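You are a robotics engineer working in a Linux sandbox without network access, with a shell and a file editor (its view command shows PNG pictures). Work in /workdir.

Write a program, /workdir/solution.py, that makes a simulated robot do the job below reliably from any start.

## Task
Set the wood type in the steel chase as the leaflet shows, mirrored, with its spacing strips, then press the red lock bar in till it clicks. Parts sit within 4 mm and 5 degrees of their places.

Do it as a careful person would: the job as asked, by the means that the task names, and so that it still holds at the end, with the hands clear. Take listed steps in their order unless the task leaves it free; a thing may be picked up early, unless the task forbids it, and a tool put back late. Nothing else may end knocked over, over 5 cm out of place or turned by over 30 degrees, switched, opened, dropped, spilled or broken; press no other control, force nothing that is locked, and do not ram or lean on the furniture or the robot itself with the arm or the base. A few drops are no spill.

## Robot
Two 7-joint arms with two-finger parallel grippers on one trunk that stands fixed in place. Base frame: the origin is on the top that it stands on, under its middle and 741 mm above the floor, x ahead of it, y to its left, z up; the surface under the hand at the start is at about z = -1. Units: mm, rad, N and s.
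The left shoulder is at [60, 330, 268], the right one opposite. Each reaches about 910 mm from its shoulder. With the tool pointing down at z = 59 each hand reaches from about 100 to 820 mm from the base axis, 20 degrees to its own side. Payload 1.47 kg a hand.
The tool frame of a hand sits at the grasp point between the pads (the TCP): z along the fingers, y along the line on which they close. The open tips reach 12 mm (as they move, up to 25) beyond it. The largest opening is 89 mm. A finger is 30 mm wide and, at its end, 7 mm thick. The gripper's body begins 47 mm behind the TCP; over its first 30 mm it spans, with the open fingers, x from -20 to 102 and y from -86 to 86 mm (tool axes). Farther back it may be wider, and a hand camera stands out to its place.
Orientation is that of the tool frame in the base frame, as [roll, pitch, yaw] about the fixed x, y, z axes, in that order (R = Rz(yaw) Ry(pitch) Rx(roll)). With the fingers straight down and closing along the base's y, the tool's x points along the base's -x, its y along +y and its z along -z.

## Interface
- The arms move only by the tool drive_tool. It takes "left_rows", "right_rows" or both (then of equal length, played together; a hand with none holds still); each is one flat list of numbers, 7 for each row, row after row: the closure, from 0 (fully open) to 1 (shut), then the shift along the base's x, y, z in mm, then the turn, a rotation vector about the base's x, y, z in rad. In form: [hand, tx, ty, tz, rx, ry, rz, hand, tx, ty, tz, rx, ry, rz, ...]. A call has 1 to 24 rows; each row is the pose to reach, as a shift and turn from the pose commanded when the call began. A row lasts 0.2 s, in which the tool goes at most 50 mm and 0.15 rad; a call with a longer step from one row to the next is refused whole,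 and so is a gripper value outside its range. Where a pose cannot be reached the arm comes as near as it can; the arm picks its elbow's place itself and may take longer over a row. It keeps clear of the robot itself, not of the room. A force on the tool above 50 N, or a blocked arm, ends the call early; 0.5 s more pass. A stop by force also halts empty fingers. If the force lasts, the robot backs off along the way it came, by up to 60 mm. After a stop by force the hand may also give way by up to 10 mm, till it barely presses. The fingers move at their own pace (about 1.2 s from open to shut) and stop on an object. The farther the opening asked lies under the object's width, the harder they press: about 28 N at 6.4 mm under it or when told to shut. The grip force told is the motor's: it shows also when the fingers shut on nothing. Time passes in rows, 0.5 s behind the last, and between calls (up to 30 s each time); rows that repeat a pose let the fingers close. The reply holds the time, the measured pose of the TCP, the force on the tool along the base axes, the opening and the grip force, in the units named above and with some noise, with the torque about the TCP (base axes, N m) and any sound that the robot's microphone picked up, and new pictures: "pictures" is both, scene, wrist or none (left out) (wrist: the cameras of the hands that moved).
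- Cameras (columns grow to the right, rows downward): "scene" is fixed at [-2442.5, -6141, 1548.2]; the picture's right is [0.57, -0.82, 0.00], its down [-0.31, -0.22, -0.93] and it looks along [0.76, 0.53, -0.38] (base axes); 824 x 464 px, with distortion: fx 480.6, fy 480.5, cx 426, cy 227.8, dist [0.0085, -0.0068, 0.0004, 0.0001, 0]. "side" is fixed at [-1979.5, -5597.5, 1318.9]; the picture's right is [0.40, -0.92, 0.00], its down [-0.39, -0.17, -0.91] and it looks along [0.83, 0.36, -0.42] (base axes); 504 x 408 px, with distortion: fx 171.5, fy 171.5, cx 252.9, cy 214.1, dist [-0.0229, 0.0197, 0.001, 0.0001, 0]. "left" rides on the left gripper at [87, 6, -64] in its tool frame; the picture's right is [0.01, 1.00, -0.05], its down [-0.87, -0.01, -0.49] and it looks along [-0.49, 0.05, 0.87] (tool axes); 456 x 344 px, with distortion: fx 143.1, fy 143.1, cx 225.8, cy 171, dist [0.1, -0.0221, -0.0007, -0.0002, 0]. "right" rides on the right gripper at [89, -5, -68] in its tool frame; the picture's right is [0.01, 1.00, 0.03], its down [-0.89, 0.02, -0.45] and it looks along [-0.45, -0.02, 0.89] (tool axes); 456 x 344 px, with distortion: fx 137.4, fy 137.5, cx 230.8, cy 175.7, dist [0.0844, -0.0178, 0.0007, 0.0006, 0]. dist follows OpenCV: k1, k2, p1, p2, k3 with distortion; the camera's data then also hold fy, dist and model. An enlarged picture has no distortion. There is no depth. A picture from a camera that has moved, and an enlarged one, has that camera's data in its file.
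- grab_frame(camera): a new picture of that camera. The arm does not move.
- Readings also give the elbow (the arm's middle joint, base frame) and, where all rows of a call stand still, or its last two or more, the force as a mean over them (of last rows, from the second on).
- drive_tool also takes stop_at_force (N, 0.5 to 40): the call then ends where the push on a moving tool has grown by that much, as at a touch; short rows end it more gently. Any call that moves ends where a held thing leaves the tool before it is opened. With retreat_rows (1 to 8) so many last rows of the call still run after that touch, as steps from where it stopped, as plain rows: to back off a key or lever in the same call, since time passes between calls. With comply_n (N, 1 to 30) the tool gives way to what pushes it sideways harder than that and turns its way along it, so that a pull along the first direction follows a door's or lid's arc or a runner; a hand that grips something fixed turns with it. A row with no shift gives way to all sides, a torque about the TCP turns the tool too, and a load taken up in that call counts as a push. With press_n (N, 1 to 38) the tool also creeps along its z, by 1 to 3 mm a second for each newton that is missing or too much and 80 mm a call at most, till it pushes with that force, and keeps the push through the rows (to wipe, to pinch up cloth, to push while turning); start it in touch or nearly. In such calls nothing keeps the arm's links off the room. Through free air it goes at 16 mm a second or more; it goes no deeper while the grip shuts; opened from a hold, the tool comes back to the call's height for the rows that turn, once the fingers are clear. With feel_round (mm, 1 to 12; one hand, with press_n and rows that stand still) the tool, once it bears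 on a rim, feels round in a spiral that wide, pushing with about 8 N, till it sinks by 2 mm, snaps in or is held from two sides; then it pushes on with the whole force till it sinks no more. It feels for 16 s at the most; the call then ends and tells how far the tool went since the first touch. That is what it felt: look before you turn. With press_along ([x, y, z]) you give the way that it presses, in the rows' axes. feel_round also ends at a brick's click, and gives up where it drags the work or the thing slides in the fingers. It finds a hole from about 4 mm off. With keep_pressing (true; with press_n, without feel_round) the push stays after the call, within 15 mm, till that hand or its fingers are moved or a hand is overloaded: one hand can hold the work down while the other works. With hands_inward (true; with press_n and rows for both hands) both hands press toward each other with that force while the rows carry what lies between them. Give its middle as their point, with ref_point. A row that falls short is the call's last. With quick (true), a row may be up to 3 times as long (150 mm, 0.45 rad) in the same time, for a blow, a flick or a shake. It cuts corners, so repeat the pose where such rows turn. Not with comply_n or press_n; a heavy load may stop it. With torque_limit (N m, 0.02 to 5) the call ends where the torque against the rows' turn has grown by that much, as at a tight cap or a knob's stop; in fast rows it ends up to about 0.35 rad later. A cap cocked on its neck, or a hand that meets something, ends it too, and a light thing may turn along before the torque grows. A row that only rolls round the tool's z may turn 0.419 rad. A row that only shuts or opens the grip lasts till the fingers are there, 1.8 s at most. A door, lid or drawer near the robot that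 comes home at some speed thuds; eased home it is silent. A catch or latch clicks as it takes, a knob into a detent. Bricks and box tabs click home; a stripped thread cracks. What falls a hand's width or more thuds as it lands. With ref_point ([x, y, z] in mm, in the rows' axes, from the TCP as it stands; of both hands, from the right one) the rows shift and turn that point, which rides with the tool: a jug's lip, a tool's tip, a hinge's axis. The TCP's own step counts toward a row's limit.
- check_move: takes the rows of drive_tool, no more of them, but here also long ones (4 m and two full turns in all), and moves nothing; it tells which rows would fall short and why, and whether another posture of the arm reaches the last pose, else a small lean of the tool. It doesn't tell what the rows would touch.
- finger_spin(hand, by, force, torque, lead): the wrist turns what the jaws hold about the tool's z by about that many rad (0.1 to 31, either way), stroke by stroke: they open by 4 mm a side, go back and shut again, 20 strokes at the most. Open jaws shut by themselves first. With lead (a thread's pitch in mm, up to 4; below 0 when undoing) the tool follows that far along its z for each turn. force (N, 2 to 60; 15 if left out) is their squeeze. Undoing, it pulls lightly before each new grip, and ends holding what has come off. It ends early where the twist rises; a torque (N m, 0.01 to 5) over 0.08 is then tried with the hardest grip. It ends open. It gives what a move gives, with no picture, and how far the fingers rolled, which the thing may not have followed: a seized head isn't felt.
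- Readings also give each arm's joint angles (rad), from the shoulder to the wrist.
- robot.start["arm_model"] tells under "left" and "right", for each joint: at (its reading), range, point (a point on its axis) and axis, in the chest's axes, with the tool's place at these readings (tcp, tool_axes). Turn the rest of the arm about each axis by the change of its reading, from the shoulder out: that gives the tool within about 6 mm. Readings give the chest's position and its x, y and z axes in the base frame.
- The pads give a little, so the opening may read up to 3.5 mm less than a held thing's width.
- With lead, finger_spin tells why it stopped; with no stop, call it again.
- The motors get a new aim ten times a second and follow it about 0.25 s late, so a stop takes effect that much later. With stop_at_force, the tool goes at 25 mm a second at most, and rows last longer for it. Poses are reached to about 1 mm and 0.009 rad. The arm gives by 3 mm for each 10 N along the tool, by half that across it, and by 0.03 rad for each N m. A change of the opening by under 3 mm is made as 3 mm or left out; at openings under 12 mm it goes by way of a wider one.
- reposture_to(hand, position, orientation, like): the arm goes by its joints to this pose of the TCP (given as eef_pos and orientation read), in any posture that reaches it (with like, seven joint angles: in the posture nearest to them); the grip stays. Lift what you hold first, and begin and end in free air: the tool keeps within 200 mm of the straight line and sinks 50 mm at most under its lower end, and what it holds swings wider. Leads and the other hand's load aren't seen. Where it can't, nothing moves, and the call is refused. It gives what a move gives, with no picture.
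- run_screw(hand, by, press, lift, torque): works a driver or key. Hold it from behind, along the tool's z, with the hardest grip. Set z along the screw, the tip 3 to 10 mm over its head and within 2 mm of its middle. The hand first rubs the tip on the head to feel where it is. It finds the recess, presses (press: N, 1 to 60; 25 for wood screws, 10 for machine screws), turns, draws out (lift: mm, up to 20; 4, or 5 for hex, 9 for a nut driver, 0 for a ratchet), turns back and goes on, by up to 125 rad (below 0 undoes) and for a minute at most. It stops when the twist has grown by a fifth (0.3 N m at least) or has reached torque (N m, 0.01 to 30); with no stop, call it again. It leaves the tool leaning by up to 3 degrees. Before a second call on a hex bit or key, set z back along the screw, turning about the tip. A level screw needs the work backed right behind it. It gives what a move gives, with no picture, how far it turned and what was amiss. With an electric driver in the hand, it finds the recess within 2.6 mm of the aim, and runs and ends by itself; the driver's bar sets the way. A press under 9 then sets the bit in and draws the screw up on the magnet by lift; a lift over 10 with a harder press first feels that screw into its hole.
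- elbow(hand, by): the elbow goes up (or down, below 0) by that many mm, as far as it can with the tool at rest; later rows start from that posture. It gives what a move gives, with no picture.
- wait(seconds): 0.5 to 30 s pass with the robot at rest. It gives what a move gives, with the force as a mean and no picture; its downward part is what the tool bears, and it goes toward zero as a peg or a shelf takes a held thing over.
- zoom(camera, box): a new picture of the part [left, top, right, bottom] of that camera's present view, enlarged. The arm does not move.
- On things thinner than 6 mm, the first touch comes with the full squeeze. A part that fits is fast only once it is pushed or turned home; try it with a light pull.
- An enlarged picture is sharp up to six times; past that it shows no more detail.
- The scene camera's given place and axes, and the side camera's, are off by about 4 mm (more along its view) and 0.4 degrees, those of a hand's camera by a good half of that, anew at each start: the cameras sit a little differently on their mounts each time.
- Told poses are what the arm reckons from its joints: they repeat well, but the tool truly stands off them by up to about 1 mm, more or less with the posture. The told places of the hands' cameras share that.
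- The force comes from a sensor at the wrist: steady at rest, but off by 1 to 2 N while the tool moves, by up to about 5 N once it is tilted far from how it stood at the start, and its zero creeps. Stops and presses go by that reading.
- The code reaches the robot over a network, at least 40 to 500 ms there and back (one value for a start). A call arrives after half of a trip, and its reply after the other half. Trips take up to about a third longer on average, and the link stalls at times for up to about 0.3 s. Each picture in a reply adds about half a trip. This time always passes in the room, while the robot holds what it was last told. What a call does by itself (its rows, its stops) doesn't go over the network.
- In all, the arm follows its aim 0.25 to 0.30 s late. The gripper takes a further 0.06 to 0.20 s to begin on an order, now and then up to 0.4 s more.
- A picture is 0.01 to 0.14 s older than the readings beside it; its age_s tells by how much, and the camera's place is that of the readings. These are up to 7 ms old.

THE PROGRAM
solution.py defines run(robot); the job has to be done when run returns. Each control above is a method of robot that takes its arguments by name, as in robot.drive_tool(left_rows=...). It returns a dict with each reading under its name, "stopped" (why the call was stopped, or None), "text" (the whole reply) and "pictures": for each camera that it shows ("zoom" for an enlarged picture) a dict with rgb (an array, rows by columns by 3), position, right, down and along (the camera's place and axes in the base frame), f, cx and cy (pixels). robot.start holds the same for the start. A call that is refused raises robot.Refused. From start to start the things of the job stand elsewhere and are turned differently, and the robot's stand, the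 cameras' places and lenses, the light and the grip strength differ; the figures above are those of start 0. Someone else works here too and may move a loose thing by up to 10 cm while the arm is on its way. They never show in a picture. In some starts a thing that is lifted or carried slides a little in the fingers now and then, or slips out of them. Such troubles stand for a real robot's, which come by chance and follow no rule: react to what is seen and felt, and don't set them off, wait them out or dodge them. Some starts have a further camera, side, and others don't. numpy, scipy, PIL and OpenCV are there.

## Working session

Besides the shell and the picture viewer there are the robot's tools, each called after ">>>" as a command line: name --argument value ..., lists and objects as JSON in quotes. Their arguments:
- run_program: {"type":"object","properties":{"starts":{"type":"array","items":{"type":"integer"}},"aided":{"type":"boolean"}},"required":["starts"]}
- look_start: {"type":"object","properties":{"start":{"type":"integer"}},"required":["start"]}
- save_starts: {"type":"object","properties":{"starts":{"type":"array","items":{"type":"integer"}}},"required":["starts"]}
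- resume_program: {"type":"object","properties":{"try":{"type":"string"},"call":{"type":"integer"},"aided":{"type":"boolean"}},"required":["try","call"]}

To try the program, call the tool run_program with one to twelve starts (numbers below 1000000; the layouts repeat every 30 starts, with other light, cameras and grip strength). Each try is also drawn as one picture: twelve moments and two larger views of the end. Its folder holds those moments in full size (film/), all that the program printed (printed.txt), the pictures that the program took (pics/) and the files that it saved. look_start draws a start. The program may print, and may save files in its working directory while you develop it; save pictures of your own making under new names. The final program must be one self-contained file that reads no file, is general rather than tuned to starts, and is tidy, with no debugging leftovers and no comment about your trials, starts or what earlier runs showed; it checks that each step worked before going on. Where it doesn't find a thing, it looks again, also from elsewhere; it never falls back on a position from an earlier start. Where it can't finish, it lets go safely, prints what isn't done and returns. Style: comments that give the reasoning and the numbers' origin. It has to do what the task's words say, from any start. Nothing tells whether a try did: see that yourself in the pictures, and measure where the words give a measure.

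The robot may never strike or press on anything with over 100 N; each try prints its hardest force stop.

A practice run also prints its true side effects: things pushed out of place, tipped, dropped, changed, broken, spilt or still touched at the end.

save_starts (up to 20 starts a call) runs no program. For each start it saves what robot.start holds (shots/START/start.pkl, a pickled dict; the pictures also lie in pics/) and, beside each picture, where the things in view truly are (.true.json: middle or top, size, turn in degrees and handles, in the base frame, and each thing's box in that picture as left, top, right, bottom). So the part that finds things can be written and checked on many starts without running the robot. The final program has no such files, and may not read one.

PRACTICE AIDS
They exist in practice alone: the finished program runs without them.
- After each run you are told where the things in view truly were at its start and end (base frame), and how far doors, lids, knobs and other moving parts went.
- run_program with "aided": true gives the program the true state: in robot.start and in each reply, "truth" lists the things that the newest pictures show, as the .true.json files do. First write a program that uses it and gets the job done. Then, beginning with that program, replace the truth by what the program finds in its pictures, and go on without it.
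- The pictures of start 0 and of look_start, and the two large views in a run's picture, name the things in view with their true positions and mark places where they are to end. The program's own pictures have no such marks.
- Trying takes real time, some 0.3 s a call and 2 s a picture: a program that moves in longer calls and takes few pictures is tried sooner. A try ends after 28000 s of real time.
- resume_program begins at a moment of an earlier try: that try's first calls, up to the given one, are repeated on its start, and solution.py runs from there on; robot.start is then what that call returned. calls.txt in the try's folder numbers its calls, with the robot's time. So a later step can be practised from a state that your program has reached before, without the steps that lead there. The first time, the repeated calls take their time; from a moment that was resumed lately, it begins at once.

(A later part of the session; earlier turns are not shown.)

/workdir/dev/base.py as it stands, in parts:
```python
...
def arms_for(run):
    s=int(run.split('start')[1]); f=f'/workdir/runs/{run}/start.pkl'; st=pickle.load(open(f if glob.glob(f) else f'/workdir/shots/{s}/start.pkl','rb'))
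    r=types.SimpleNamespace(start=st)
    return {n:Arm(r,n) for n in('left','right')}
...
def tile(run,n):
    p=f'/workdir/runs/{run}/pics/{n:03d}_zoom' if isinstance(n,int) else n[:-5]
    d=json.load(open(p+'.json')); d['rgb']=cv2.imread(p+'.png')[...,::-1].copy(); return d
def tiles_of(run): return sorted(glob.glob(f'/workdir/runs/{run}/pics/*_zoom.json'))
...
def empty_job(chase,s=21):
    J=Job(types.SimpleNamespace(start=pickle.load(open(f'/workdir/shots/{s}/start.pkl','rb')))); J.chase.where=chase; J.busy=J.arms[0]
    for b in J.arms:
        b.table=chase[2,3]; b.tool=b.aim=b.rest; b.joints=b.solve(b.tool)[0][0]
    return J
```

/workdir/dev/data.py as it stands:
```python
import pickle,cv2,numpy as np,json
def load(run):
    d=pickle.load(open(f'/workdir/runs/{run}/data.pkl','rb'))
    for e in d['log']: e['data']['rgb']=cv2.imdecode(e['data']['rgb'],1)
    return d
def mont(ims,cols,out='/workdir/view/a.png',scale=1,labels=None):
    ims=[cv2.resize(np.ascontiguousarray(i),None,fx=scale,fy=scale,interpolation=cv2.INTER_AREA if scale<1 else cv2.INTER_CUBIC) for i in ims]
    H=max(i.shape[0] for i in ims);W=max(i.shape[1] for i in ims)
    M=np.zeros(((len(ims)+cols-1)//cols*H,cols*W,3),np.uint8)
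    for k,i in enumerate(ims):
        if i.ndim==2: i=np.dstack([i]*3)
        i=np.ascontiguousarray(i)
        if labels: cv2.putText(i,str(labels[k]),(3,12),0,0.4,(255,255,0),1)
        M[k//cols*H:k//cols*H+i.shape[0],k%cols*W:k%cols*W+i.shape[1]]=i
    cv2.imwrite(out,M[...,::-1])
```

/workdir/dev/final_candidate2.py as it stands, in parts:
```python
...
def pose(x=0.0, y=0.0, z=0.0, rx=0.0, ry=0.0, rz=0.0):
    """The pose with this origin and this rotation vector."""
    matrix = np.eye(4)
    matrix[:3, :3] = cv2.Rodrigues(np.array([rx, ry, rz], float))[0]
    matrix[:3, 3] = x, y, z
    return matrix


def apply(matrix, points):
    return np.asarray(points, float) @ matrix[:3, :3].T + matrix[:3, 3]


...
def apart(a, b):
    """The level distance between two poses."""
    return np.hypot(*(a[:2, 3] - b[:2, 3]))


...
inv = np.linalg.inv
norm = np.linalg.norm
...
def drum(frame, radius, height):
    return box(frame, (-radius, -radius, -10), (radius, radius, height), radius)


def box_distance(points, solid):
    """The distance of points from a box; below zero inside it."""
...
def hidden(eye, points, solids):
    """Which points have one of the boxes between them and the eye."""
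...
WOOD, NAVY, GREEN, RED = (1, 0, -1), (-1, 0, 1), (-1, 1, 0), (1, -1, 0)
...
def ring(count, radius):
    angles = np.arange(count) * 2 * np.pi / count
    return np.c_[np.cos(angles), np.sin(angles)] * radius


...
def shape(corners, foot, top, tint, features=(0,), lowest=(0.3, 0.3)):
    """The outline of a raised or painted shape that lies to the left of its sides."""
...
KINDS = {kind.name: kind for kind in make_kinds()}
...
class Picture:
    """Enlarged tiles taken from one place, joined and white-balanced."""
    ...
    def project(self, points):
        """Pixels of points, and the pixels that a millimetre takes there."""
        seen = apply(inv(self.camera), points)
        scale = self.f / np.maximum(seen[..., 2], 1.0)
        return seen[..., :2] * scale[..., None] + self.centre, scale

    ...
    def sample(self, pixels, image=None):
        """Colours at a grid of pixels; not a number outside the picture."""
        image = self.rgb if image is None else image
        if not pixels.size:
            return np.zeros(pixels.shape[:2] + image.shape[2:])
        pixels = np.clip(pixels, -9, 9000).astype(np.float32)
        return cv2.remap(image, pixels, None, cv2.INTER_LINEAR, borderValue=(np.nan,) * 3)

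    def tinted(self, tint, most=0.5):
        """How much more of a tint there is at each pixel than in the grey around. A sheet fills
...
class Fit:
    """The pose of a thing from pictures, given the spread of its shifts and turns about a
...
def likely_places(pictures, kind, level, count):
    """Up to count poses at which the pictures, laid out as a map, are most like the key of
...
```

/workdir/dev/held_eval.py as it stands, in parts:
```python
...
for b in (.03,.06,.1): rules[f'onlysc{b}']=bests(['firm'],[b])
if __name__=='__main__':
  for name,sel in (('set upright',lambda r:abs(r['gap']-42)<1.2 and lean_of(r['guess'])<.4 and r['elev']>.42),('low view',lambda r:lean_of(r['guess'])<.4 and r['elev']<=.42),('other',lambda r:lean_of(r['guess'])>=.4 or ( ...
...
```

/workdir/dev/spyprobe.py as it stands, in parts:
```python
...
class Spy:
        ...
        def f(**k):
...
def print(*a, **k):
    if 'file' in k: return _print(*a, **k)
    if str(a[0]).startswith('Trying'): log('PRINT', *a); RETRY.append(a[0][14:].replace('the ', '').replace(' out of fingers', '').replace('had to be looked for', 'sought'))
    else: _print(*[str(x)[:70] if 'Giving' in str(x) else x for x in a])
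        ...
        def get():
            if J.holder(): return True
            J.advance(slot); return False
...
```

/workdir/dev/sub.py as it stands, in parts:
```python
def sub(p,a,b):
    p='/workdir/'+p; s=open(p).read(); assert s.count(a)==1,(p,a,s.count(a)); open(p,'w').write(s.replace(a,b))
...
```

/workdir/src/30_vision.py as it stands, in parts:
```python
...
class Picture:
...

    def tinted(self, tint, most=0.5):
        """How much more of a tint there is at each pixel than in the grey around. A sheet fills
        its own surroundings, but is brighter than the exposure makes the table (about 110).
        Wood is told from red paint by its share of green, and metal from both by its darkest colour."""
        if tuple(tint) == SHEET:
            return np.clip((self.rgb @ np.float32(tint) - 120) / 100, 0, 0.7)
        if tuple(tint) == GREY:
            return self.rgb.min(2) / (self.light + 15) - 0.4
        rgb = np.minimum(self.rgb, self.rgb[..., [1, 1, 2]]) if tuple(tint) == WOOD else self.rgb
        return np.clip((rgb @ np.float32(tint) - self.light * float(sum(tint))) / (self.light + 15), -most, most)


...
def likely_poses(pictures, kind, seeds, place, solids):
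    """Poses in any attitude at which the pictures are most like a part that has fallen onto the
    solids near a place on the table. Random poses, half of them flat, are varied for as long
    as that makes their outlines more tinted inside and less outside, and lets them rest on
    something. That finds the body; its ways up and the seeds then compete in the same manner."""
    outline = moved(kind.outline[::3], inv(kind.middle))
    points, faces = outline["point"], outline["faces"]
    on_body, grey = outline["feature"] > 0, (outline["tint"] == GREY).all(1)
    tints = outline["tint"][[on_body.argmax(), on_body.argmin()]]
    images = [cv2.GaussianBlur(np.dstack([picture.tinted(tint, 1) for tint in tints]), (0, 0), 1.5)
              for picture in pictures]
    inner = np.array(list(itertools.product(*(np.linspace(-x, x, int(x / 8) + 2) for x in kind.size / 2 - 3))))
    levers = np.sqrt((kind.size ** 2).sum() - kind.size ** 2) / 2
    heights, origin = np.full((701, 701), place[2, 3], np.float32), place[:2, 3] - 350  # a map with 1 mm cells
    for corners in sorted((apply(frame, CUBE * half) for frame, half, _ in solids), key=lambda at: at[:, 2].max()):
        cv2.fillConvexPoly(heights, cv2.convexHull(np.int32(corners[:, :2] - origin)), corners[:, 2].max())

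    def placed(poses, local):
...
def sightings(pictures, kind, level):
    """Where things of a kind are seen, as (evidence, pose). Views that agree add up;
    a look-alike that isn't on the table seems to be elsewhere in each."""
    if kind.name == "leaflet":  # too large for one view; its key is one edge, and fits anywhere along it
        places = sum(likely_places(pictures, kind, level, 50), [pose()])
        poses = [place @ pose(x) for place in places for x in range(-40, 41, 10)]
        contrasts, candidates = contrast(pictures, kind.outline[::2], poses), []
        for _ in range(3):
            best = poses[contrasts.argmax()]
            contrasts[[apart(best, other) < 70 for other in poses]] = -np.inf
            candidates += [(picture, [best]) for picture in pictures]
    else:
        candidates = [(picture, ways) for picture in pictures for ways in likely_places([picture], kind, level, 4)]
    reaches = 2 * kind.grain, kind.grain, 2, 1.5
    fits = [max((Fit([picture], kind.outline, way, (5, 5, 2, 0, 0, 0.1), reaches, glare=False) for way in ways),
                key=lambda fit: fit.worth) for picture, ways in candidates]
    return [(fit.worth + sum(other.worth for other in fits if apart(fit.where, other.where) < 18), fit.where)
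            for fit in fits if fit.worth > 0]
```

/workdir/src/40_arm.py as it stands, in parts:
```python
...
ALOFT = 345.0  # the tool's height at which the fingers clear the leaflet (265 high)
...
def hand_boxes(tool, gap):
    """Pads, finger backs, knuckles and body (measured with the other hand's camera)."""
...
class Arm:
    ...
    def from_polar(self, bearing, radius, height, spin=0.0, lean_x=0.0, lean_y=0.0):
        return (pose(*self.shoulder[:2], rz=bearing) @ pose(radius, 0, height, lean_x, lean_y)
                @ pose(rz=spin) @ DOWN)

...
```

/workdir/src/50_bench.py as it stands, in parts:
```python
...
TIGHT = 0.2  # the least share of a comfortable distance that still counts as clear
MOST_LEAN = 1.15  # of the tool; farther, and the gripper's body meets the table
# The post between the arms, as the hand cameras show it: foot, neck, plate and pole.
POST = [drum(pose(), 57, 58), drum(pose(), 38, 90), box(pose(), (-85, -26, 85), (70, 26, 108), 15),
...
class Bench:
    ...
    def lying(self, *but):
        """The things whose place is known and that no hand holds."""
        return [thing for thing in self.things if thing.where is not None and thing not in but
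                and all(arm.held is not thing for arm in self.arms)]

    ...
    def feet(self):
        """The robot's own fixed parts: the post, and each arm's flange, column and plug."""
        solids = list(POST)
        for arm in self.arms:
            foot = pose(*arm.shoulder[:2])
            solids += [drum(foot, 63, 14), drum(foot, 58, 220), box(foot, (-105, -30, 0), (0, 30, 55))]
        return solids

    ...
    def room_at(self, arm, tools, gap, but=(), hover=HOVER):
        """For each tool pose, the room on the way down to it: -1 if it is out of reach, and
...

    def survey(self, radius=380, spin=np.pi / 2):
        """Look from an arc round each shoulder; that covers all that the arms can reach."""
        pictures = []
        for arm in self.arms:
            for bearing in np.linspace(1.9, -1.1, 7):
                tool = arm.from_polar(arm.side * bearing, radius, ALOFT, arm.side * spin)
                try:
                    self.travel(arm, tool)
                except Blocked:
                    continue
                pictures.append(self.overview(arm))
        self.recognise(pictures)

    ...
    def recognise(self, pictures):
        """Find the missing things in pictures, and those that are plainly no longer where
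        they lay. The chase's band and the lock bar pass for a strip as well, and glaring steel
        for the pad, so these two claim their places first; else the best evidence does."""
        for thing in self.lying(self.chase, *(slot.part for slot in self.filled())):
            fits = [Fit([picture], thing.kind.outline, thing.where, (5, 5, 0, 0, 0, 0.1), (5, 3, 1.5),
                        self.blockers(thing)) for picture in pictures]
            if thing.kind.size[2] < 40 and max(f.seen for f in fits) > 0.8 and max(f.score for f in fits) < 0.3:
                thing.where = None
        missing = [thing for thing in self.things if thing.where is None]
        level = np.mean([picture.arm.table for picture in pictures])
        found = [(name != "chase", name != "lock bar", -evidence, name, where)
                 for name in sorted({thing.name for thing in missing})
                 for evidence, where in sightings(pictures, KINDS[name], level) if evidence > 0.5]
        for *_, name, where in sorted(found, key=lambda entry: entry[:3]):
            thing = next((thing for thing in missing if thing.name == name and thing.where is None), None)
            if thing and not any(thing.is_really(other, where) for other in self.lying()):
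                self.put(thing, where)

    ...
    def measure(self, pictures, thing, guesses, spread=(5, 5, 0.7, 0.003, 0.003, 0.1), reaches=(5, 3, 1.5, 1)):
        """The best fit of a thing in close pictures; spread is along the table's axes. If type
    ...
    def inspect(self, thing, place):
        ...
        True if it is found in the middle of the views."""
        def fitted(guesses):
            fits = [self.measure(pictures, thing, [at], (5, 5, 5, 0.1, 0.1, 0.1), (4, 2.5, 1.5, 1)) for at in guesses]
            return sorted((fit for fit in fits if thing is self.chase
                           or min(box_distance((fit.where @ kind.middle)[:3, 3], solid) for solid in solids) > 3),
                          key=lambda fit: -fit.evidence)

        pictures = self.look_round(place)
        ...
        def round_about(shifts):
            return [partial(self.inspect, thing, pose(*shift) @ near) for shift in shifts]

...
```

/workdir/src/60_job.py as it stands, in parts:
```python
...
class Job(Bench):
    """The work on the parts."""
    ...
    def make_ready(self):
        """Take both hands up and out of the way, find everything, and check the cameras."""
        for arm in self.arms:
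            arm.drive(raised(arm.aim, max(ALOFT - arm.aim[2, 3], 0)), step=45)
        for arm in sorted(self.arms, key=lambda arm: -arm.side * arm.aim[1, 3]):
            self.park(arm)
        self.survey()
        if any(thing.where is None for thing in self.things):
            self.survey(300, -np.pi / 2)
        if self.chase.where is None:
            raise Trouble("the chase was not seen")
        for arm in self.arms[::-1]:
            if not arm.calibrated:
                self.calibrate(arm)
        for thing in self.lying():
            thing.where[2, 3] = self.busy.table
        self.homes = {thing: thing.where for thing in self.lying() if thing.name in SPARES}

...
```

```bash
cd /workdir/dev; cat > t58.py <<'EOF'
from base import *
import base,time
part,parts=map(int,sys.argv[2].split('/'))
R={}
for r in sorted(glob.glob('/workdir/runs/*_start*')):
    r=r.split('/')[-1]
    if int(r[:3])>=25 and int(r[:3]) not in (40,41,42,43,44,45,49) and len(tiles_of(r))>100: R[r.split('start')[1]]=r
def first_survey(run):
    try: A=arms_for(run)
    except Exception: A=arms_for('x_start21')
    F=sorted(tiles_of(run),key=lambda f:int(f.split('/')[-1].split('_')[0]))[:28]
    out=[]
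    for a,b in zip(F[::2],F[1::2]):
        a,b=tile(run,a),tile(run,b); out.append(Picture([a,b],A['left' if len(out)<7 else 'right']))
    return out
_t=Picture.tinted
def clusters(fits):
    S=sorted([(f.worth+sum(o.worth for o in fits if apart(f.where,o.where)<18),f.where) for f in fits if f.worth>0],key=lambda s:-s[0]); C=[]
    for e,w in S:
        if all(apart(w,c[1])>40 for c in C): C.append((e,w))
    return C
if __name__=='__main__':
  k=KINDS[sys.argv[1].replace('_',' ')]
  for run in list(R.values())[part::parts]:
    pics=first_survey(run); line=''
    for most in (.5,.25):
        Picture.tinted=lambda s,t,m=most:_t(s,t,m)
        F=[[max((Fit([p],k.outline,w,(5,5,2,0,0,.1),(2*k.grain,k.grain,2,1.5),glare=False) for w in ways),key=lambda f:f.worth) for ways in likely_places([p],k,0.,12)] for p in pics]
        for n in (4,12):
            C=clusters([f for fs in F for f in fs[:n]])
            line+=' | '+' '.join(f'{e:4.1f}' for e,_ in (C+[(0,0)]*3)[:3])
    print('run',f'{run:14s}',line,flush=True)
EOF
time H=200 timeout 570 ./par t58.py brown_strip > /tmp/o.txt; cat /tmp/p0.txt /tmp/p1.txt | wc -l;  cat /tmp/p0.txt /tmp/p1.txt | awk '$5<2.2 || $17<2.5 || $18>1' | head -50
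```

```text
89
run 025_start28     |  4.0  2.4  1.2 |  4.4  3.1  2.4 |  4.0  2.8  2.4 |  5.1  3.5  2.4
run 027_start35     |  2.9  2.3  0.2 |  2.9  2.8  1.9 |  2.9  2.3  1.5 |  2.9  2.8  1.9
run 030_start40     |  3.8  2.6  0.1 |  4.2  2.6  0.3 |  4.2  2.6  1.1 |  4.2  3.0  2.6
run 031_start44     |  5.3  4.1  2.3 |  5.8  4.1  2.3 |  5.8  4.1  2.3 |  5.8  4.1  3.4
run 031_start46     |  6.3  5.4  0.5 |  6.3  5.4  1.0 |  6.3  5.4  1.3 |  6.3  5.4  1.3
run 033_start104    |  4.1  3.5  0.1 |  4.1  3.6  0.3 |  4.1  3.4  1.5 |  4.1  3.6  1.5
run 033_start50     |  3.8  2.6  1.5 |  4.5  2.6  1.5 |  4.3  2.6  1.5 |  4.5  2.6  1.5
run 034_start3062   |  2.9  2.0  0.0 |  2.9  2.0  0.0 |  3.3  2.0  0.8 |  3.3  2.0  1.7
run 034_start3125   |  2.9  1.9  0.8 |  2.9  2.3  1.0 |  2.9  1.9  0.7 |  2.9  2.3  1.0
run 034_start3187   |  3.4  2.6  0.1 |  3.4  2.8  1.3 |  3.1  3.0  1.3 |  3.4  3.0  1.3
run 034_start3249   |  3.3  2.3  0.6 |  3.3  2.3  1.3 |  3.3  2.3  0.2 |  3.3  3.3  2.3
run 035_start3311   |  2.7  2.2  0.0 |  3.5  2.2  0.3 |  3.5  2.2  0.0 |  3.5  2.2  0.3
run 035_start3373   |  4.7  3.4  2.8 |  4.7  3.4  2.8 |  4.7  3.4  2.8 |  4.7  3.4  2.8
run 035_start3497   |  4.3  2.9  1.0 |  4.3  2.9  2.6 |  4.3  2.9  1.3 |  4.3  2.9  2.5
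run 046_start61     |  4.7  3.9  1.6 |  4.7  3.9  1.6 |  4.4  3.9  1.6 |  4.4  3.9  1.9
run 047_start3904   |  7.5  3.8  0.1 |  7.5  3.8  1.2 |  7.5  3.8  1.4 |  7.5  3.8  1.4
run 050_start4086   |  5.2  2.0  0.1 |  5.2  2.0  1.3 |  5.2  2.0  1.3 |  5.2  2.0  1.3
run 050_start4149   |  4.0  2.1  0.1 |  4.0  2.3  0.5 |  4.0  2.3  2.3 |  4.0  3.1  2.3
run 050_start100    |  3.7  2.1  0.5 |  3.7  2.1  0.5 |  3.6  2.1  0.1 |  3.6  2.1  0.4
run 050_start75     |  2.6  0.2  0.1 |  4.6  0.2  0.2 |  4.6  0.1  0.1 |  4.6  0.6  0.2
run 027_start37     |  3.1  2.8  1.0 |  3.1  3.1  1.5 |  3.1  2.8  1.0 |  3.1  3.1  1.5
run 030_start41     |  4.2  0.3  0.3 |  4.2  0.4  0.3 |  3.8  0.5  0.3 |  4.2  0.5  0.3
run 031_start43     |  5.3  3.7  2.6 |  5.3  3.7  2.6 |  5.3  3.7  2.5 |  5.3  3.7  2.5
run 031_start45     |  3.7  3.7  1.1 |  4.1  3.7  1.1 |  3.7  3.7  2.1 |  4.7  3.7  2.1
run 031_start47     |  5.8  2.9  0.5 |  6.5  3.9  1.9 |  6.0  2.9  0.6 |  6.5  4.0  2.3
run 033_start109    |  3.0  2.7  0.9 |  3.0  2.7  0.9 |  3.0  2.7  1.2 |  3.0  2.7  1.2
run 033_start51     |  3.7  3.1  2.7 |  3.7  3.2  3.1 |  3.7  3.1  2.6 |  3.7  3.1  3.0
run 037_start62     |  3.4  2.9  0.4 |  3.4  2.9  1.9 |  3.4  2.9  1.3 |  3.4  2.9  1.9
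run 046_start64     |  7.4  3.6  0.0 |  7.4  3.6  0.0 |  7.4  3.6  1.5 |  7.4  3.6  1.5
run 034_start3280   |  3.9  2.4  0.1 |  3.9  2.4  0.4 |  3.9  2.4  0.4 |  3.9  2.4  0.4
run 035_start3404   |  6.3  4.5  2.3 |  6.3  4.5  3.2 |  6.3  4.1  3.2 |  6.3  4.5  3.4
run 035_start3466   |  4.9  4.7  1.2 |  5.9  4.7  1.2 |  5.9  4.9  1.2 |  5.9  4.9  1.2
run 047_start3869   |  3.4  2.0  0.1 |  3.4  2.0  2.0 |  3.4  1.9  0.1 |  4.2  2.1  1.9
run 048_start3925   |  6.2  1.9  1.0 |  6.2  2.7  1.0 |  6.3  2.7  1.0 |  6.3  3.4  1.0
run 048_start4181   |  4.6  2.0  0.0 |  4.7  2.0  0.2 |  4.6  2.0  0.0 |  4.7  2.0  0.7
run 048_start4243   |  3.8  3.1  0.2 |  3.8  3.1  2.4 |  3.8  3.1  1.7 |  3.8  3.1  2.5
real	2m16.388s
user	4m20.145s
sys	0m1.060s
```

```bash
cd /workdir/dev; cat > /tmp/b.py <<'EOF'
import sys; sys.argv+=['x','0/1']
from t58 import *
pics=first_survey('050_start75')
w=pose(-65,141,0,rz=np.radians(-10)); ims=[]
for i in (5,6,13):
    p=pics[i]
    for at in (w,pose(150,142,0,rz=np.radians(-42))):
        px=p.project(apply(at,[[(x,0,9) for x in range(-60,61,10)],[(x,25,0) for x in range(-60,61,10)]]))[0]
        print(i,p.sample(px).mean(1).round().tolist(),p.sample(px,p.tinted(WOOD)).mean(1))
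    ims.append(np.hstack([u8(p.rgb),np.dstack([np.uint8(np.nan_to_num(p.tinted(WOOD))*250+128)]*3)]))
w=min(i.shape[1] for i in ims)
cv2.imwrite('/workdir/view/s75c.png',np.vstack([i[:,:w] for i in ims])[...,::-1])
EOF
PYTHONPATH=.:$PYTHONPATH python /tmp/b.py
```

```text
5 [[135.0, 100.0, 86.0], [93.0, 94.0, 96.0]] [ 0.12 -0.03]
5 [[102.0, 65.0, 48.0], [75.0, 75.0, 76.0]] [ 0.2  -0.02]
6 [[131.0, 98.0, 85.0], [95.0, 95.0, 97.0]] [ 0.12 -0.02]
6 [[95.0, 62.0, 46.0], [77.0, 77.0, 77.0]] [ 0.18 -0.01]
13 [[158.0, 124.0, 112.0], [106.0, 107.0, 109.0]] [ 0.1  -0.03]
13 [[102.0, 66.0, 50.0], [82.0, 84.0, 84.0]] [ 0.16 -0.02]
```

View /workdir/view/s75c.png

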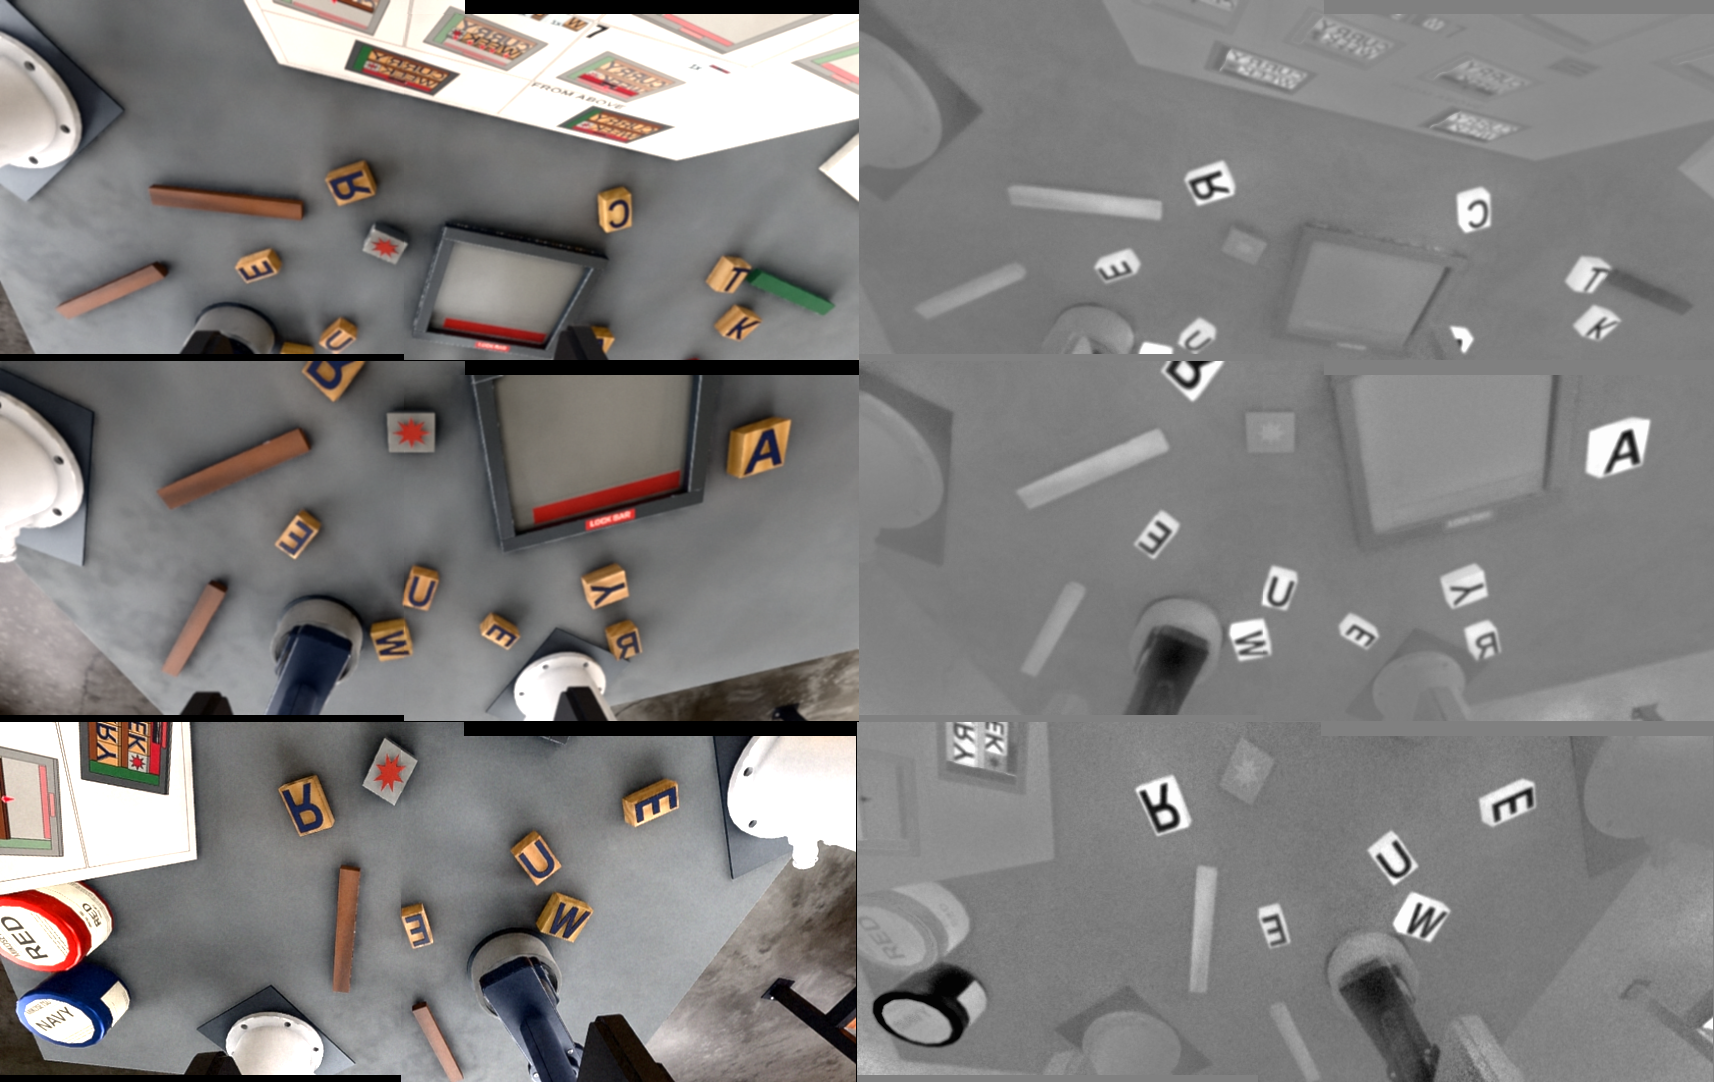

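```bash
cd /workdir/dev; cat > t59.py <<'EOF'
from t58 import *
out=[]
for run in list(R.values())[part::parts]:
    pics=first_survey(run); 
    J=Job(types.SimpleNamespace(start=pickle.load(open('/workdir/shots/21/start.pkl','rb')))); J.busy=J.arms[0]
    J.things=[t for t in J.things if t.name in('chase','lock bar','brown strip','W','green strip')]
    J.recognise(pics)
    if run.endswith('t75'): [t for t in J.things if t.where is None][0].where=pose(-65,141,0,rz=np.radians(-10))
    rec=dict(run=run,things=[(t.name,t.where) for t in J.things],cols=[])
    for t in J.lying():
        pts={'brown strip':[(x,0,10) for x in range(-60,61,10)],'lock bar':[(x,0,10) for x in (-60,-50,-40,40,50,60)],'chase':[(x,-62,4) for x in range(-50,70,10)],'W':[(-18,-14,21),(18,-14,21),(8,14,21),(-8,14,21)]}.get(t.name)
        for p in pics if pts else []:
            c=p.sample(p.project(apply(t.where,[pts]))[0]); l=p.sample(p.project(apply(t.where,[pts]))[0],p.light)
            if np.isfinite(c).all() and Fit([p],t.kind.outline,t.where,(5,5,2,0,0,.1),(5,2,1.5),glare=False).score>.85: rec['cols'].append((t.name,np.median(c[0],0),l.mean()))
    out.append(rec)
pickle.dump(out,open(f'/tmp/cols{part}.pkl','wb'))
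EOF
time timeout 570 ./par t59.py x; cat > /tmp/c.py <<'EOF'
import pickle,numpy as np,cv2
D=pickle.load(open('/tmp/cols0.pkl','rb'))+pickle.load(open('/tmp/cols1.pkl','rb'))
im=np.full((600,900,3),255,np.uint8); S=400
for g in np.arange(0,2.1,.25): cv2.line(im,(int(50+g*S),0),(int(50+g*S),600),(220,)*3); cv2.line(im,(0,int(480-g*S)),(900,int(480-g*S)),(220,)*3)
for d in D:
    for n,c,l in d['cols']:
        a,b=(c[0]-c[1])/(l+15),(c[1]-c[2])/(l+15)
        cv2.circle(im,(int(50+a*S),int(480-b*S)),2,{'brown strip':(0,0,0),'lock bar':(0,0,255),'chase':(255,0,255),'W':(0,180,230)}[n],-1)
    m=[n for n,w in d['things'] if w is None]
    if m: print(d['run'],m)
cv2.imwrite('/workdir/view/cols.png',im)
EOF
python /tmp/c.py
```

```text
030_start41 ['brown strip']
real	6m2.605s
user	11m52.882s
sys	0m1.043s
```

View /workdir/view/cols.png

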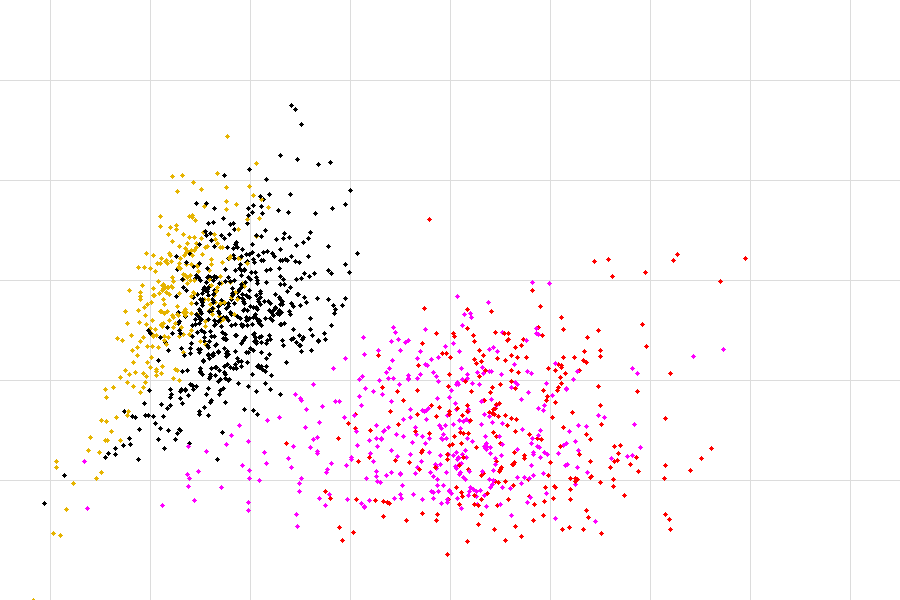

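```bash
cd /workdir/dev; cat > t60.py <<'EOF'
from t58 import *
from t58 import _t
D={d['run']:d for d in pickle.load(open('/tmp/cols0.pkl','rb'))+pickle.load(open('/tmp/cols1.pkl','rb'))}
k=KINDS['brown strip']
for run in list(R.values())[part::parts]:
    pics=first_survey(run); line=''; T=[w for n,w in D[run]['things'] if n=='brown strip' and w is not None]
    O=[w@KINDS[n].key_middle for n,w in D[run]['things'] if n in('chase','lock bar')]
    for tint,most in ((WOOD,.5),((1,0,-1.0001),.5),((1,0,-1.0001),.3)):
        Picture.tinted=lambda s,t:_t(s,tint,most)
        F=[[max((Fit([p],k.outline,w,(5,5,2,0,0,.1),(2*k.grain,k.grain,2,1.5),glare=False) for w in ways),key=lambda f:f.worth) for ways in likely_places([p],k,0.,10)] for p in pics]
        for n in (4,10):
            C=clusters([f for fs in F for f in fs[:n]])
            true=min(max([e for e,w in C if apart(w,t)<20],default=0) for t in T)
            false=max([e for e,w in C if all(apart(w,t)>19 for t in T+O)],default=0)
            line+=f' {true:.2f} {false:.2f}'
    print('run',f'{run:14s}',line,flush=True)
EOF
time H=200 timeout 570 ./par t60.py x > /tmp/o.txt; cat > /tmp/d.py <<'EOF'
import numpy as np
np.set_printoptions(suppress=True,precision=2,linewidth=200)
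L=[l.split() for l in open('/tmp/o.txt') if l.startswith('run')]; V=np.array([l[2:] for l in L],float)
print(len(V))
for i in range(0,V.shape[1],2): print('true low',np.sort(V[:,i])[:6],'mean',V[:,i].mean().round(2),'| false high',np.sort(V[:,i+1])[-6:], [L[j][1] for j in np.argsort(V[:,i+1])[-2:]])
EOF
python /tmp/d.py
```

```text
89
true low [0.   1.85 1.88 1.95 2.   2.  ] mean 3.16 | false high [0.6  0.61 0.64 0.67 0.84 0.87] ['034_start3125', '033_start109']
true low [0.   1.95 2.   2.   2.   2.08] mean 3.29 | false high [0.61 0.64 0.67 0.73 0.87 0.95] ['033_start109', '034_start3125']
true low [1.88 1.92 1.95 2.   2.   2.06] mean 3.35 | false high [0.6  0.61 0.65 0.67 0.87 0.95] ['033_start109', '034_start3125']
true low [1.92 1.95 2.   2.   2.08 2.2 ] mean 3.41 | false high [0.65 0.67 0.71 0.87 0.95 1.21] ['034_start3125', '046_start65']
true low [1.88 1.92 1.95 2.   2.   2.06] mean 3.3 | false high [0.65 0.67 0.68 0.71 0.72 0.87] ['048_start4022', '033_start109']
true low [1.92 1.95 2.   2.   2.08 2.2 ] mean 3.4 | false high [0.71 0.72 0.72 0.79 0.87 0.95] ['033_start109', '034_start3125']
real	2m45.738s
user	5m23.414s
sys	0m1.011s
```

```bash
cd /workdir/dev; cat > t61.py <<'EOF'
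from base import *
J=empty_job(pose(400,0,0)); J.chase.where=None
D=pickle.load(open('/tmp/cols0.pkl','rb'))+pickle.load(open('/tmp/cols1.pkl','rb'))
X,Y=np.meshgrid(np.arange(1000,-500,-5),np.arange(1100,-1100,-5),indexing='ij'); P=np.c_[X.ravel(),Y.ravel(),np.full(X.size,15)]
def cover(views):
    n=np.zeros(len(P))
    for arm in J.arms:
        for b,r,s in views:
            tool=arm.from_polar(arm.side*b,r,ALOFT,arm.side*s)
            if J.room_at(arm,[tool],89,hover=0)[0]<TIGHT: print('blocked',arm.name,round(b,2),r,round(s,2)); continue
            cam=tool@arm.mount; q=apply(inv(cam),P); u,v=q[:,0]/q[:,2],q[:,1]/q[:,2]
            ok=(q[:,2]>0)&(abs(u)<1.0)&(v>-.6)&(v<.2)&(norm(P[:,:2]-cam[:2,3],axis=1)<560)
            ok&=~hidden(cam[:3,3],P,J.feet()+hand_boxes(tool,89)+[drum(pose(*a.shoulder[:2]),50,330) for a in J.arms])
            n+=ok
    im=cv2.applyColorMap(np.uint8(n.clip(0,4)*63).reshape(X.shape),cv2.COLORMAP_VIRIDIS)
    for d in D:
        for nme,w in d['things']:
            if w is not None: cv2.circle(im,(int((1100-w[1,3])/5),int((1000-w[0,3])/5)),1,(0,0,255),-1)
    return im
B=np.linspace(1.9,-1.1,7)
ims=[cover([(b,380,np.pi/2) for b in B]),cover([(b,300,-np.pi/2) for b in B]),cover([(b,300,-np.pi/2) for b in np.linspace(2.4,-1.6,9)]),
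 cover([(b,450,2.4) for b in np.linspace(2.4,-1.6,9)]),cover([(b,300,0) for b in np.linspace(2.4,-1.6,9)]),cover([(b,560,np.pi/2) for b in np.linspace(2.4,-1.6,9)])]
cv2.imwrite('/workdir/view/cover.png',np.vstack([np.hstack(ims[:3]),np.hstack(ims[3:])]))
print(J.arms[0].low,J.arms[0].high)
EOF
python t61.py
```

```text
blocked left -1.6 300 -1.57
blocked right -1.6 300 -1.57
blocked left -1.6 450 2.4
blocked right -1.6 450 2.4
blocked left -1.6 300 0
blocked right -1.6 300 0
blocked left -1.6 560 1.57
blocked right -1.6 560 1.57
[-2.75 -1.72 -2.75  0.7  -2.75  0.2  -2.92] [2.75 1.76 2.75 3.12 2.75 2.81 2.92]
```

View /workdir/view/cover.png

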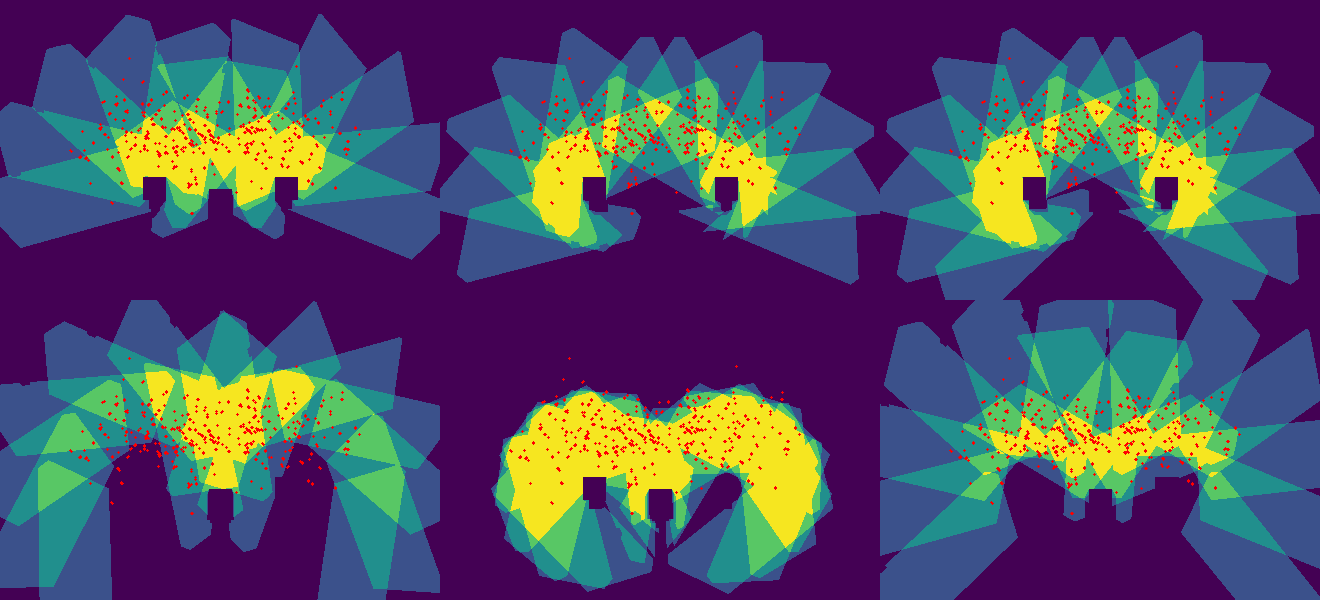

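```bash
cd /workdir; grep -h "inspected" runs/03[0-9]_*/log.txt runs/04[0-9]_*/log.txt runs/050_start{100,4086,4117,4149,74,79,98}/log.txt | grep -v NONE | sed -E 's/^\[[^]]*\] *inspected //; s/\[[^]]*\] \[[^]]*\] lean/lean/' | awk '{for(i=1;i<=NF;i++) if($i=="score") s=$(i+1); print s, $0}' | sort -n | awk '$1<0.85' | cut -c1-140 | head -40; echo; grep -h "inspected" runs/03[0-9]_*/log.txt runs/04[0-9]_*/log.txt | wc -l;  grep -h inspected runs/050_start75/log.txt | head -4 | cut -c1-190; echo; for r in runs/0[345][0-9]_*/log.txt; do grep -m2 "recognised" $r | tail -1 | sed 's/.*missing//' ; done | sort | uniq -c
```

```text
0.62 E False lean 2.83 score 0.62 ev 31 seen 0.41 err [-6.9   5.66 19.97] 0.1deg tilt 0
0.65 lock bar True lean 0.72 score 0.65 ev 80 seen 0.81 err [-0.61 -0.45  0.13] -0.6deg tilt 39
0.67 lock bar True lean 1.01 score 0.67 ev 92 seen 0.75 err [ 0.05 -0.91  0.95] -0.1deg tilt 63
0.68 lock bar True lean 1.09 score 0.68 ev 89 seen 0.81 err [-0.47 -1.06  0.42] 179.9deg tilt 63
0.69 lock bar True lean 0.01 score 0.69 ev 70 seen 0.58 err [-0.42  0.5   3.84] -180.0deg tilt 38
0.69 lock bar True lean 0.55 score 0.69 ev 128 seen 0.81 err [0.4  0.22 0.94] 179.8deg tilt 32
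0.69 lock bar True lean 0.58 score 0.69 ev 73 seen 0.52 err [0.73 0.22 1.26] 0.5deg tilt 33
0.69 lock bar True lean 0.73 score 0.69 ev 126 seen 0.81 err [-1.14  0.41 -0.08] -0.1deg tilt 40
0.70 R True lean 1.56 score 0.70 ev 136 seen 1.00 err [ 0.84  1.84 -0.08] -74.0deg tilt 90
0.70 lock bar False lean 0.05 score 0.70 ev 84 seen 0.51 err [ -87.71   -2.7  -120.22] 128.6deg tilt 28
0.70 lock bar True lean 0.37 score 0.70 ev 68 seen 0.57 err [4.02 0.03 0.7 ] 0.2deg tilt 40
0.70 lock bar True lean 0.93 score 0.70 ev 132 seen 0.79 err [ 0.15  0.22 -0.51] -0.2deg tilt 54
0.71 lock bar True lean 0.22 score 0.71 ev 66 seen 0.55 err [ 3.07  0.87 -2.52] 1.4deg tilt 26
0.71 lock bar True lean 0.92 score 0.71 ev 145 seen 0.79 err [ 0.17  0.16 -0.3 ] -0.2deg tilt 54
0.72 lock bar True lean 0.93 score 0.72 ev 144 seen 0.76 err [ 0.19  0.31 -0.06] -0.2deg tilt 54
0.73 lock bar True lean 0.93 score 0.73 ev 157 seen 0.79 err [ 0.16  0.21 -0.4 ] -0.2deg tilt 54
0.73 lock bar True lean 2.47 score 0.73 ev 94 seen 0.56 err [0.91 0.05 1.79] 0.2deg tilt 38
0.73 lock bar True lean 2.58 score 0.73 ev 91 seen 0.59 err [1.49 1.03 3.84] -179.9deg tilt 63
0.74 lock bar True lean 0.50 score 0.74 ev 105 seen 0.73 err [0.86 0.07 2.28] -0.2deg tilt 22
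0.74 lock bar True lean 0.71 score 0.74 ev 113 seen 0.69 err [-0.47 -0.39  0.2 ] -0.3deg tilt 41
0.74 lock bar True lean 0.92 score 0.74 ev 157 seen 0.77 err [ 0.1   0.24 -0.13] -0.2deg tilt 54
0.74 lock bar True lean 0.93 score 0.74 ev 161 seen 0.79 err [ 0.1   0.33 -0.16] -0.2deg tilt 54
0.74 lock bar True lean 0.93 score 0.74 ev 162 seen 0.79 err [ 0.21  0.14 -0.21] -0.2deg tilt 54
0.74 lock bar True lean 0.93 score 0.74 ev 163 seen 0.77 err [ 0.17  0.33 -0.34] -0.2deg tilt 54
0.74 lock bar True lean 0.93 score 0.74 ev 163 seen 0.81 err [ 0.21  0.31 -0.23] -0.2deg tilt 54
0.74 lock bar True lean 1.56 score 0.74 ev 130 seen 0.69 err [-1.25 -0.07 -0.1 ] -0.0deg tilt 90
0.75 lock bar True lean 0.40 score 0.75 ev 81 seen 0.61 err [ 0.58  1.05 -0.81] -178.1deg tilt 28
0.75 lock bar True lean 0.53 score 0.75 ev 114 seen 0.59 err [0.26 0.38 0.  ] -179.8deg tilt 34
0.75 lock bar True lean 0.92 score 0.75 ev 164 seen 0.80 err [ 0.06  0.25 -0.43] -0.1deg tilt 54
0.75 lock bar True lean 0.92 score 0.75 ev 168 seen 0.77 err [ 0.21  0.2  -0.49] -0.2deg tilt 54
0.75 lock bar True lean 0.92 score 0.75 ev 168 seen 0.81 err [0.15 0.45 0.05] -0.2deg tilt 54
0.75 lock bar True lean 0.93 score 0.75 ev 168 seen 0.81 err [0.07 0.47 0.05] -0.1deg tilt 54
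0.75 lock bar True lean 0.93 score 0.75 ev 171 seen 0.80 err [ 0.11  0.32 -0.21] -0.1deg tilt 54
0.75 lock bar True lean 0.93 score 0.75 ev 172 seen 0.81 err [ 0.13  0.32 -0.25] -0.2deg tilt 54
0.75 lock bar True lean 0.93 score 0.75 ev 173 seen 0.80 err [ 0.24  0.32 -0.05] -0.1deg tilt 54
0.76 lock bar True lean 0.38 score 0.76 ev 109 seen 0.56 err [-0.17  0.27 -0.55] -179.8deg tilt 26
0.76 lock bar True lean 0.44 score 0.76 ev 118 seen 0.56 err [-0.49 -1.01 -0.5 ] -0.3deg tilt 26
0.76 lock bar True lean 0.66 score 0.76 ev 129 seen 0.77 err [0.72 0.03 0.97] 0.2deg tilt 39
0.76 lock bar True lean 0.92 score 0.76 ev 164 seen 0.79 err [ 0.09  0.29 -0.1 ] -0.2deg tilt 54
0.76 lock bar True lean 0.92 score 0.76 ev 167 seen 0.81 err [ 0.11  0.14 -0.12] -0.2deg tilt 54

327
[477   732]   inspected brown strip False NONE lean 0.01 score 1.00 ev 82 seen 0.51 err [ 0.08  0.23 -0.12] 0.7deg tilt 0
[537   796]   inspected brown strip False [ 419.16 -105.67   12.53] [ -22. -234. 2305.] lean 0.24 score 0.74 ev 73 seen 0.87 
[546   809]   inspected brown strip True [ 415.67 -108.2    18.49] [-1193.   529.  -717.] lean 1.27 score 0.67 ev 73 seen 1.00 err [-0.08  2.65 13.25] 0.2deg tilt 0
[555   820]    inspected brown strip True [ 415.98 -108.94   18.34] [-1169.   515.  -723.] lean 1.24 score 0.68 ev 71 seen 1.00 err [ 0.19  1.88 13.27] 0.2deg tilt 0

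      1  ['E']
      1  ['brown strip']
      1  ['lock bar']
      1  ['tin']
     57  []
```

```bash
cd /workdir/dev; cat > /tmp/e.py <<'EOF'
from sub import *
sub('src/30_vision.py','''    def tinted(self, tint, most=0.5):
        """How much more of a tint there is at each pixel than in the grey around. A sheet fills
        its own surroundings, but is brighter than the exposure makes the table (about 110).
        Wood is told from red paint by its share of green, and metal from both by its darkest colour."""
''','''    def tinted(self, tint, most=0.5, strict=False):
        """How much more of a tint there is at each pixel than in the grey around. A sheet fills
        its own surroundings, but is brighter than the exposure makes the table (about 110).
        Metal is told by its darkest colour. If strict, wood counts only by its share of green:
        that tells it from red paint, but makes a reddish strip faint."""
''')
sub('src/30_vision.py','if tuple(tint) == WOOD else self.rgb','if strict and tuple(tint) == WOOD else self.rgb')
sub('src/30_vision.py','picture.tinted(tint, 1) for tint','picture.tinted(tint, 1, strict=True) for tint')
sub('src/30_vision.py','likely_places([picture], kind, level, 4)]','likely_places([picture], kind, level, 5)]')
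sub('src/50_bench.py','''# The post between the arms''','''# Arcs round the shoulders to look from, as radius and spin of the hand. The first shows all
# that the arms reach, the others what lies behind the robot, the leaflet or a glare.
ARCS = [(380, np.pi / 2), (300, 0), (300, -np.pi / 2), (560, np.pi / 2)]
# The post between the arms''')
sub('src/50_bench.py','''    def survey(self, radius=380, spin=np.pi / 2):
        """Look from an arc round each shoulder; that covers all that the arms can reach."""
''','''    def survey(self, radius, spin):
        """Look over the table from an arc round each shoulder."""
''')
sub('src/50_bench.py','''        def fitted(guesses):
            fits = [self.measure(pictures, thing, [at], (5, 5, 5, 0.1, 0.1, 0.1), (4, 2.5, 1.5, 1)) for at in guesses]
            return sorted((fit for fit in fits if thing is self.chase
                           or min(box_distance((fit.where @ kind.middle)[:3, 3], solid) for solid in solids) > 3),
                          key=lambda fit: -fit.evidence)
''','''        def possible(fit):
            """A part is never inside another thing. Above its twin, that one's edges fit it fairly well."""
            middle = fit.where @ kind.middle
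            on_twin = any(other.kind is kind and apart(middle, other.where) < 19 for other in self.lying(thing))
            inside = any(box_distance(middle[:3, 3], solid) < 3 for solid in solids)
            return thing is self.chase or not (inside or on_twin and fit.score < 0.8)

        def fitted(guesses):
            fits = [self.measure(pictures, thing, [at], (5, 5, 5, 0.1, 0.1, 0.1), (4, 2.5, 1.5, 1)) for at in guesses]
            return sorted(filter(possible, fits), key=lambda fit: -fit.evidence)
''')
sub('src/50_bench.py','''        thing.where = None
        for look in (*round_about([(0, 0)]), self.survey, *round_about(ring(5, 90)),
                     partial(self.survey, 300, -np.pi / 2), *round_about(ring(10, 190))):
''','''        thing.where = None
        first, second, *others = (partial(self.survey, *arc) for arc in ARCS)
        for look in (*round_about([(0, 0)]), first, *round_about(ring(5, 90)),
                     second, *round_about(ring(10, 190)), *others):
''')
sub('src/60_job.py','''        self.survey()
        if any(thing.where is None for thing in self.things):
            self.survey(300, -np.pi / 2)
''','''        for arc in ARCS:
            if any(thing.where is None for thing in self.things):
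                self.survey(*arc)
''')
EOF
PYTHONPATH=.:$PYTHONPATH python /tmp/e.py; cd /workdir; awk 'length>120' src/*.py; grep -n "fell short\|no clear way\|REFUSED" runs/050_start4149/log.txt runs/050_start4086/log.txt | cut -c1-220 | head -30
```

```text
runs/050_start4149/log.txt:168:[181   385]  TROUBLE pick the left arm fell short of a pose
runs/050_start4149/log.txt:169:[181   385] PRINT Trying again: the left arm fell short of a pose.
runs/050_start4149/log.txt:179:[188   404]  TROUBLE pick the left arm fell short of a pose
runs/050_start4149/log.txt:180:[188   404] PRINT Trying again: the left arm fell short of a pose.
runs/050_start4149/log.txt:349:[330   707]  TROUBLE pick the left arm fell short of a pose
runs/050_start4149/log.txt:350:[330   707] PRINT Trying again: the left arm fell short of a pose.
runs/050_start4149/log.txt:356:[334   714]    REFUSED reposture_to [178.24 351.66  72.32] it found no way there; nothing moved
runs/050_start4149/log.txt:357:[335   714]    REFUSED reposture_to [178.24 351.66  79.06] it found no way there; nothing moved
runs/050_start4149/log.txt:360:[338   718]    REFUSED reposture_to [178.24 351.66  72.32] it found no way there; nothing moved
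runs/050_start4149/log.txt:361:[338   718]  TROUBLE pick the left arm has no clear way
runs/050_start4149/log.txt:362:[338   718] PRINT Trying again: the left arm has no clear way.
runs/050_start4149/log.txt:365:[339   718]    REFUSED reposture_to [178.24 351.66  72.32] it found no way there; nothing moved
runs/050_start4149/log.txt:366:[340   718]    REFUSED reposture_to [178.24 351.66  72.32] it found no way there; nothing moved
runs/050_start4149/log.txt:368:[342   722]    REFUSED reposture_to [178.24 351.66  72.32] it found no way there; nothing moved
runs/050_start4149/log.txt:369:[342   722]  TROUBLE pick the left arm has no clear way
runs/050_start4149/log.txt:370:[342   722] PRINT Trying again: the left arm has no clear way.
runs/050_start4086/log.txt:486:[446   762]  TROUBLE pick the right arm fell short of a pose
runs/050_start4086/log.txt:487:[446   762] PRINT Trying again: the right arm fell short of a pose.
runs/050_start4086/log.txt:496:[452   772]  TROUBLE pick the right arm fell short of a pose
runs/050_start4086/log.txt:497:[452   772] PRINT Trying again: the right arm fell short of a pose.
```

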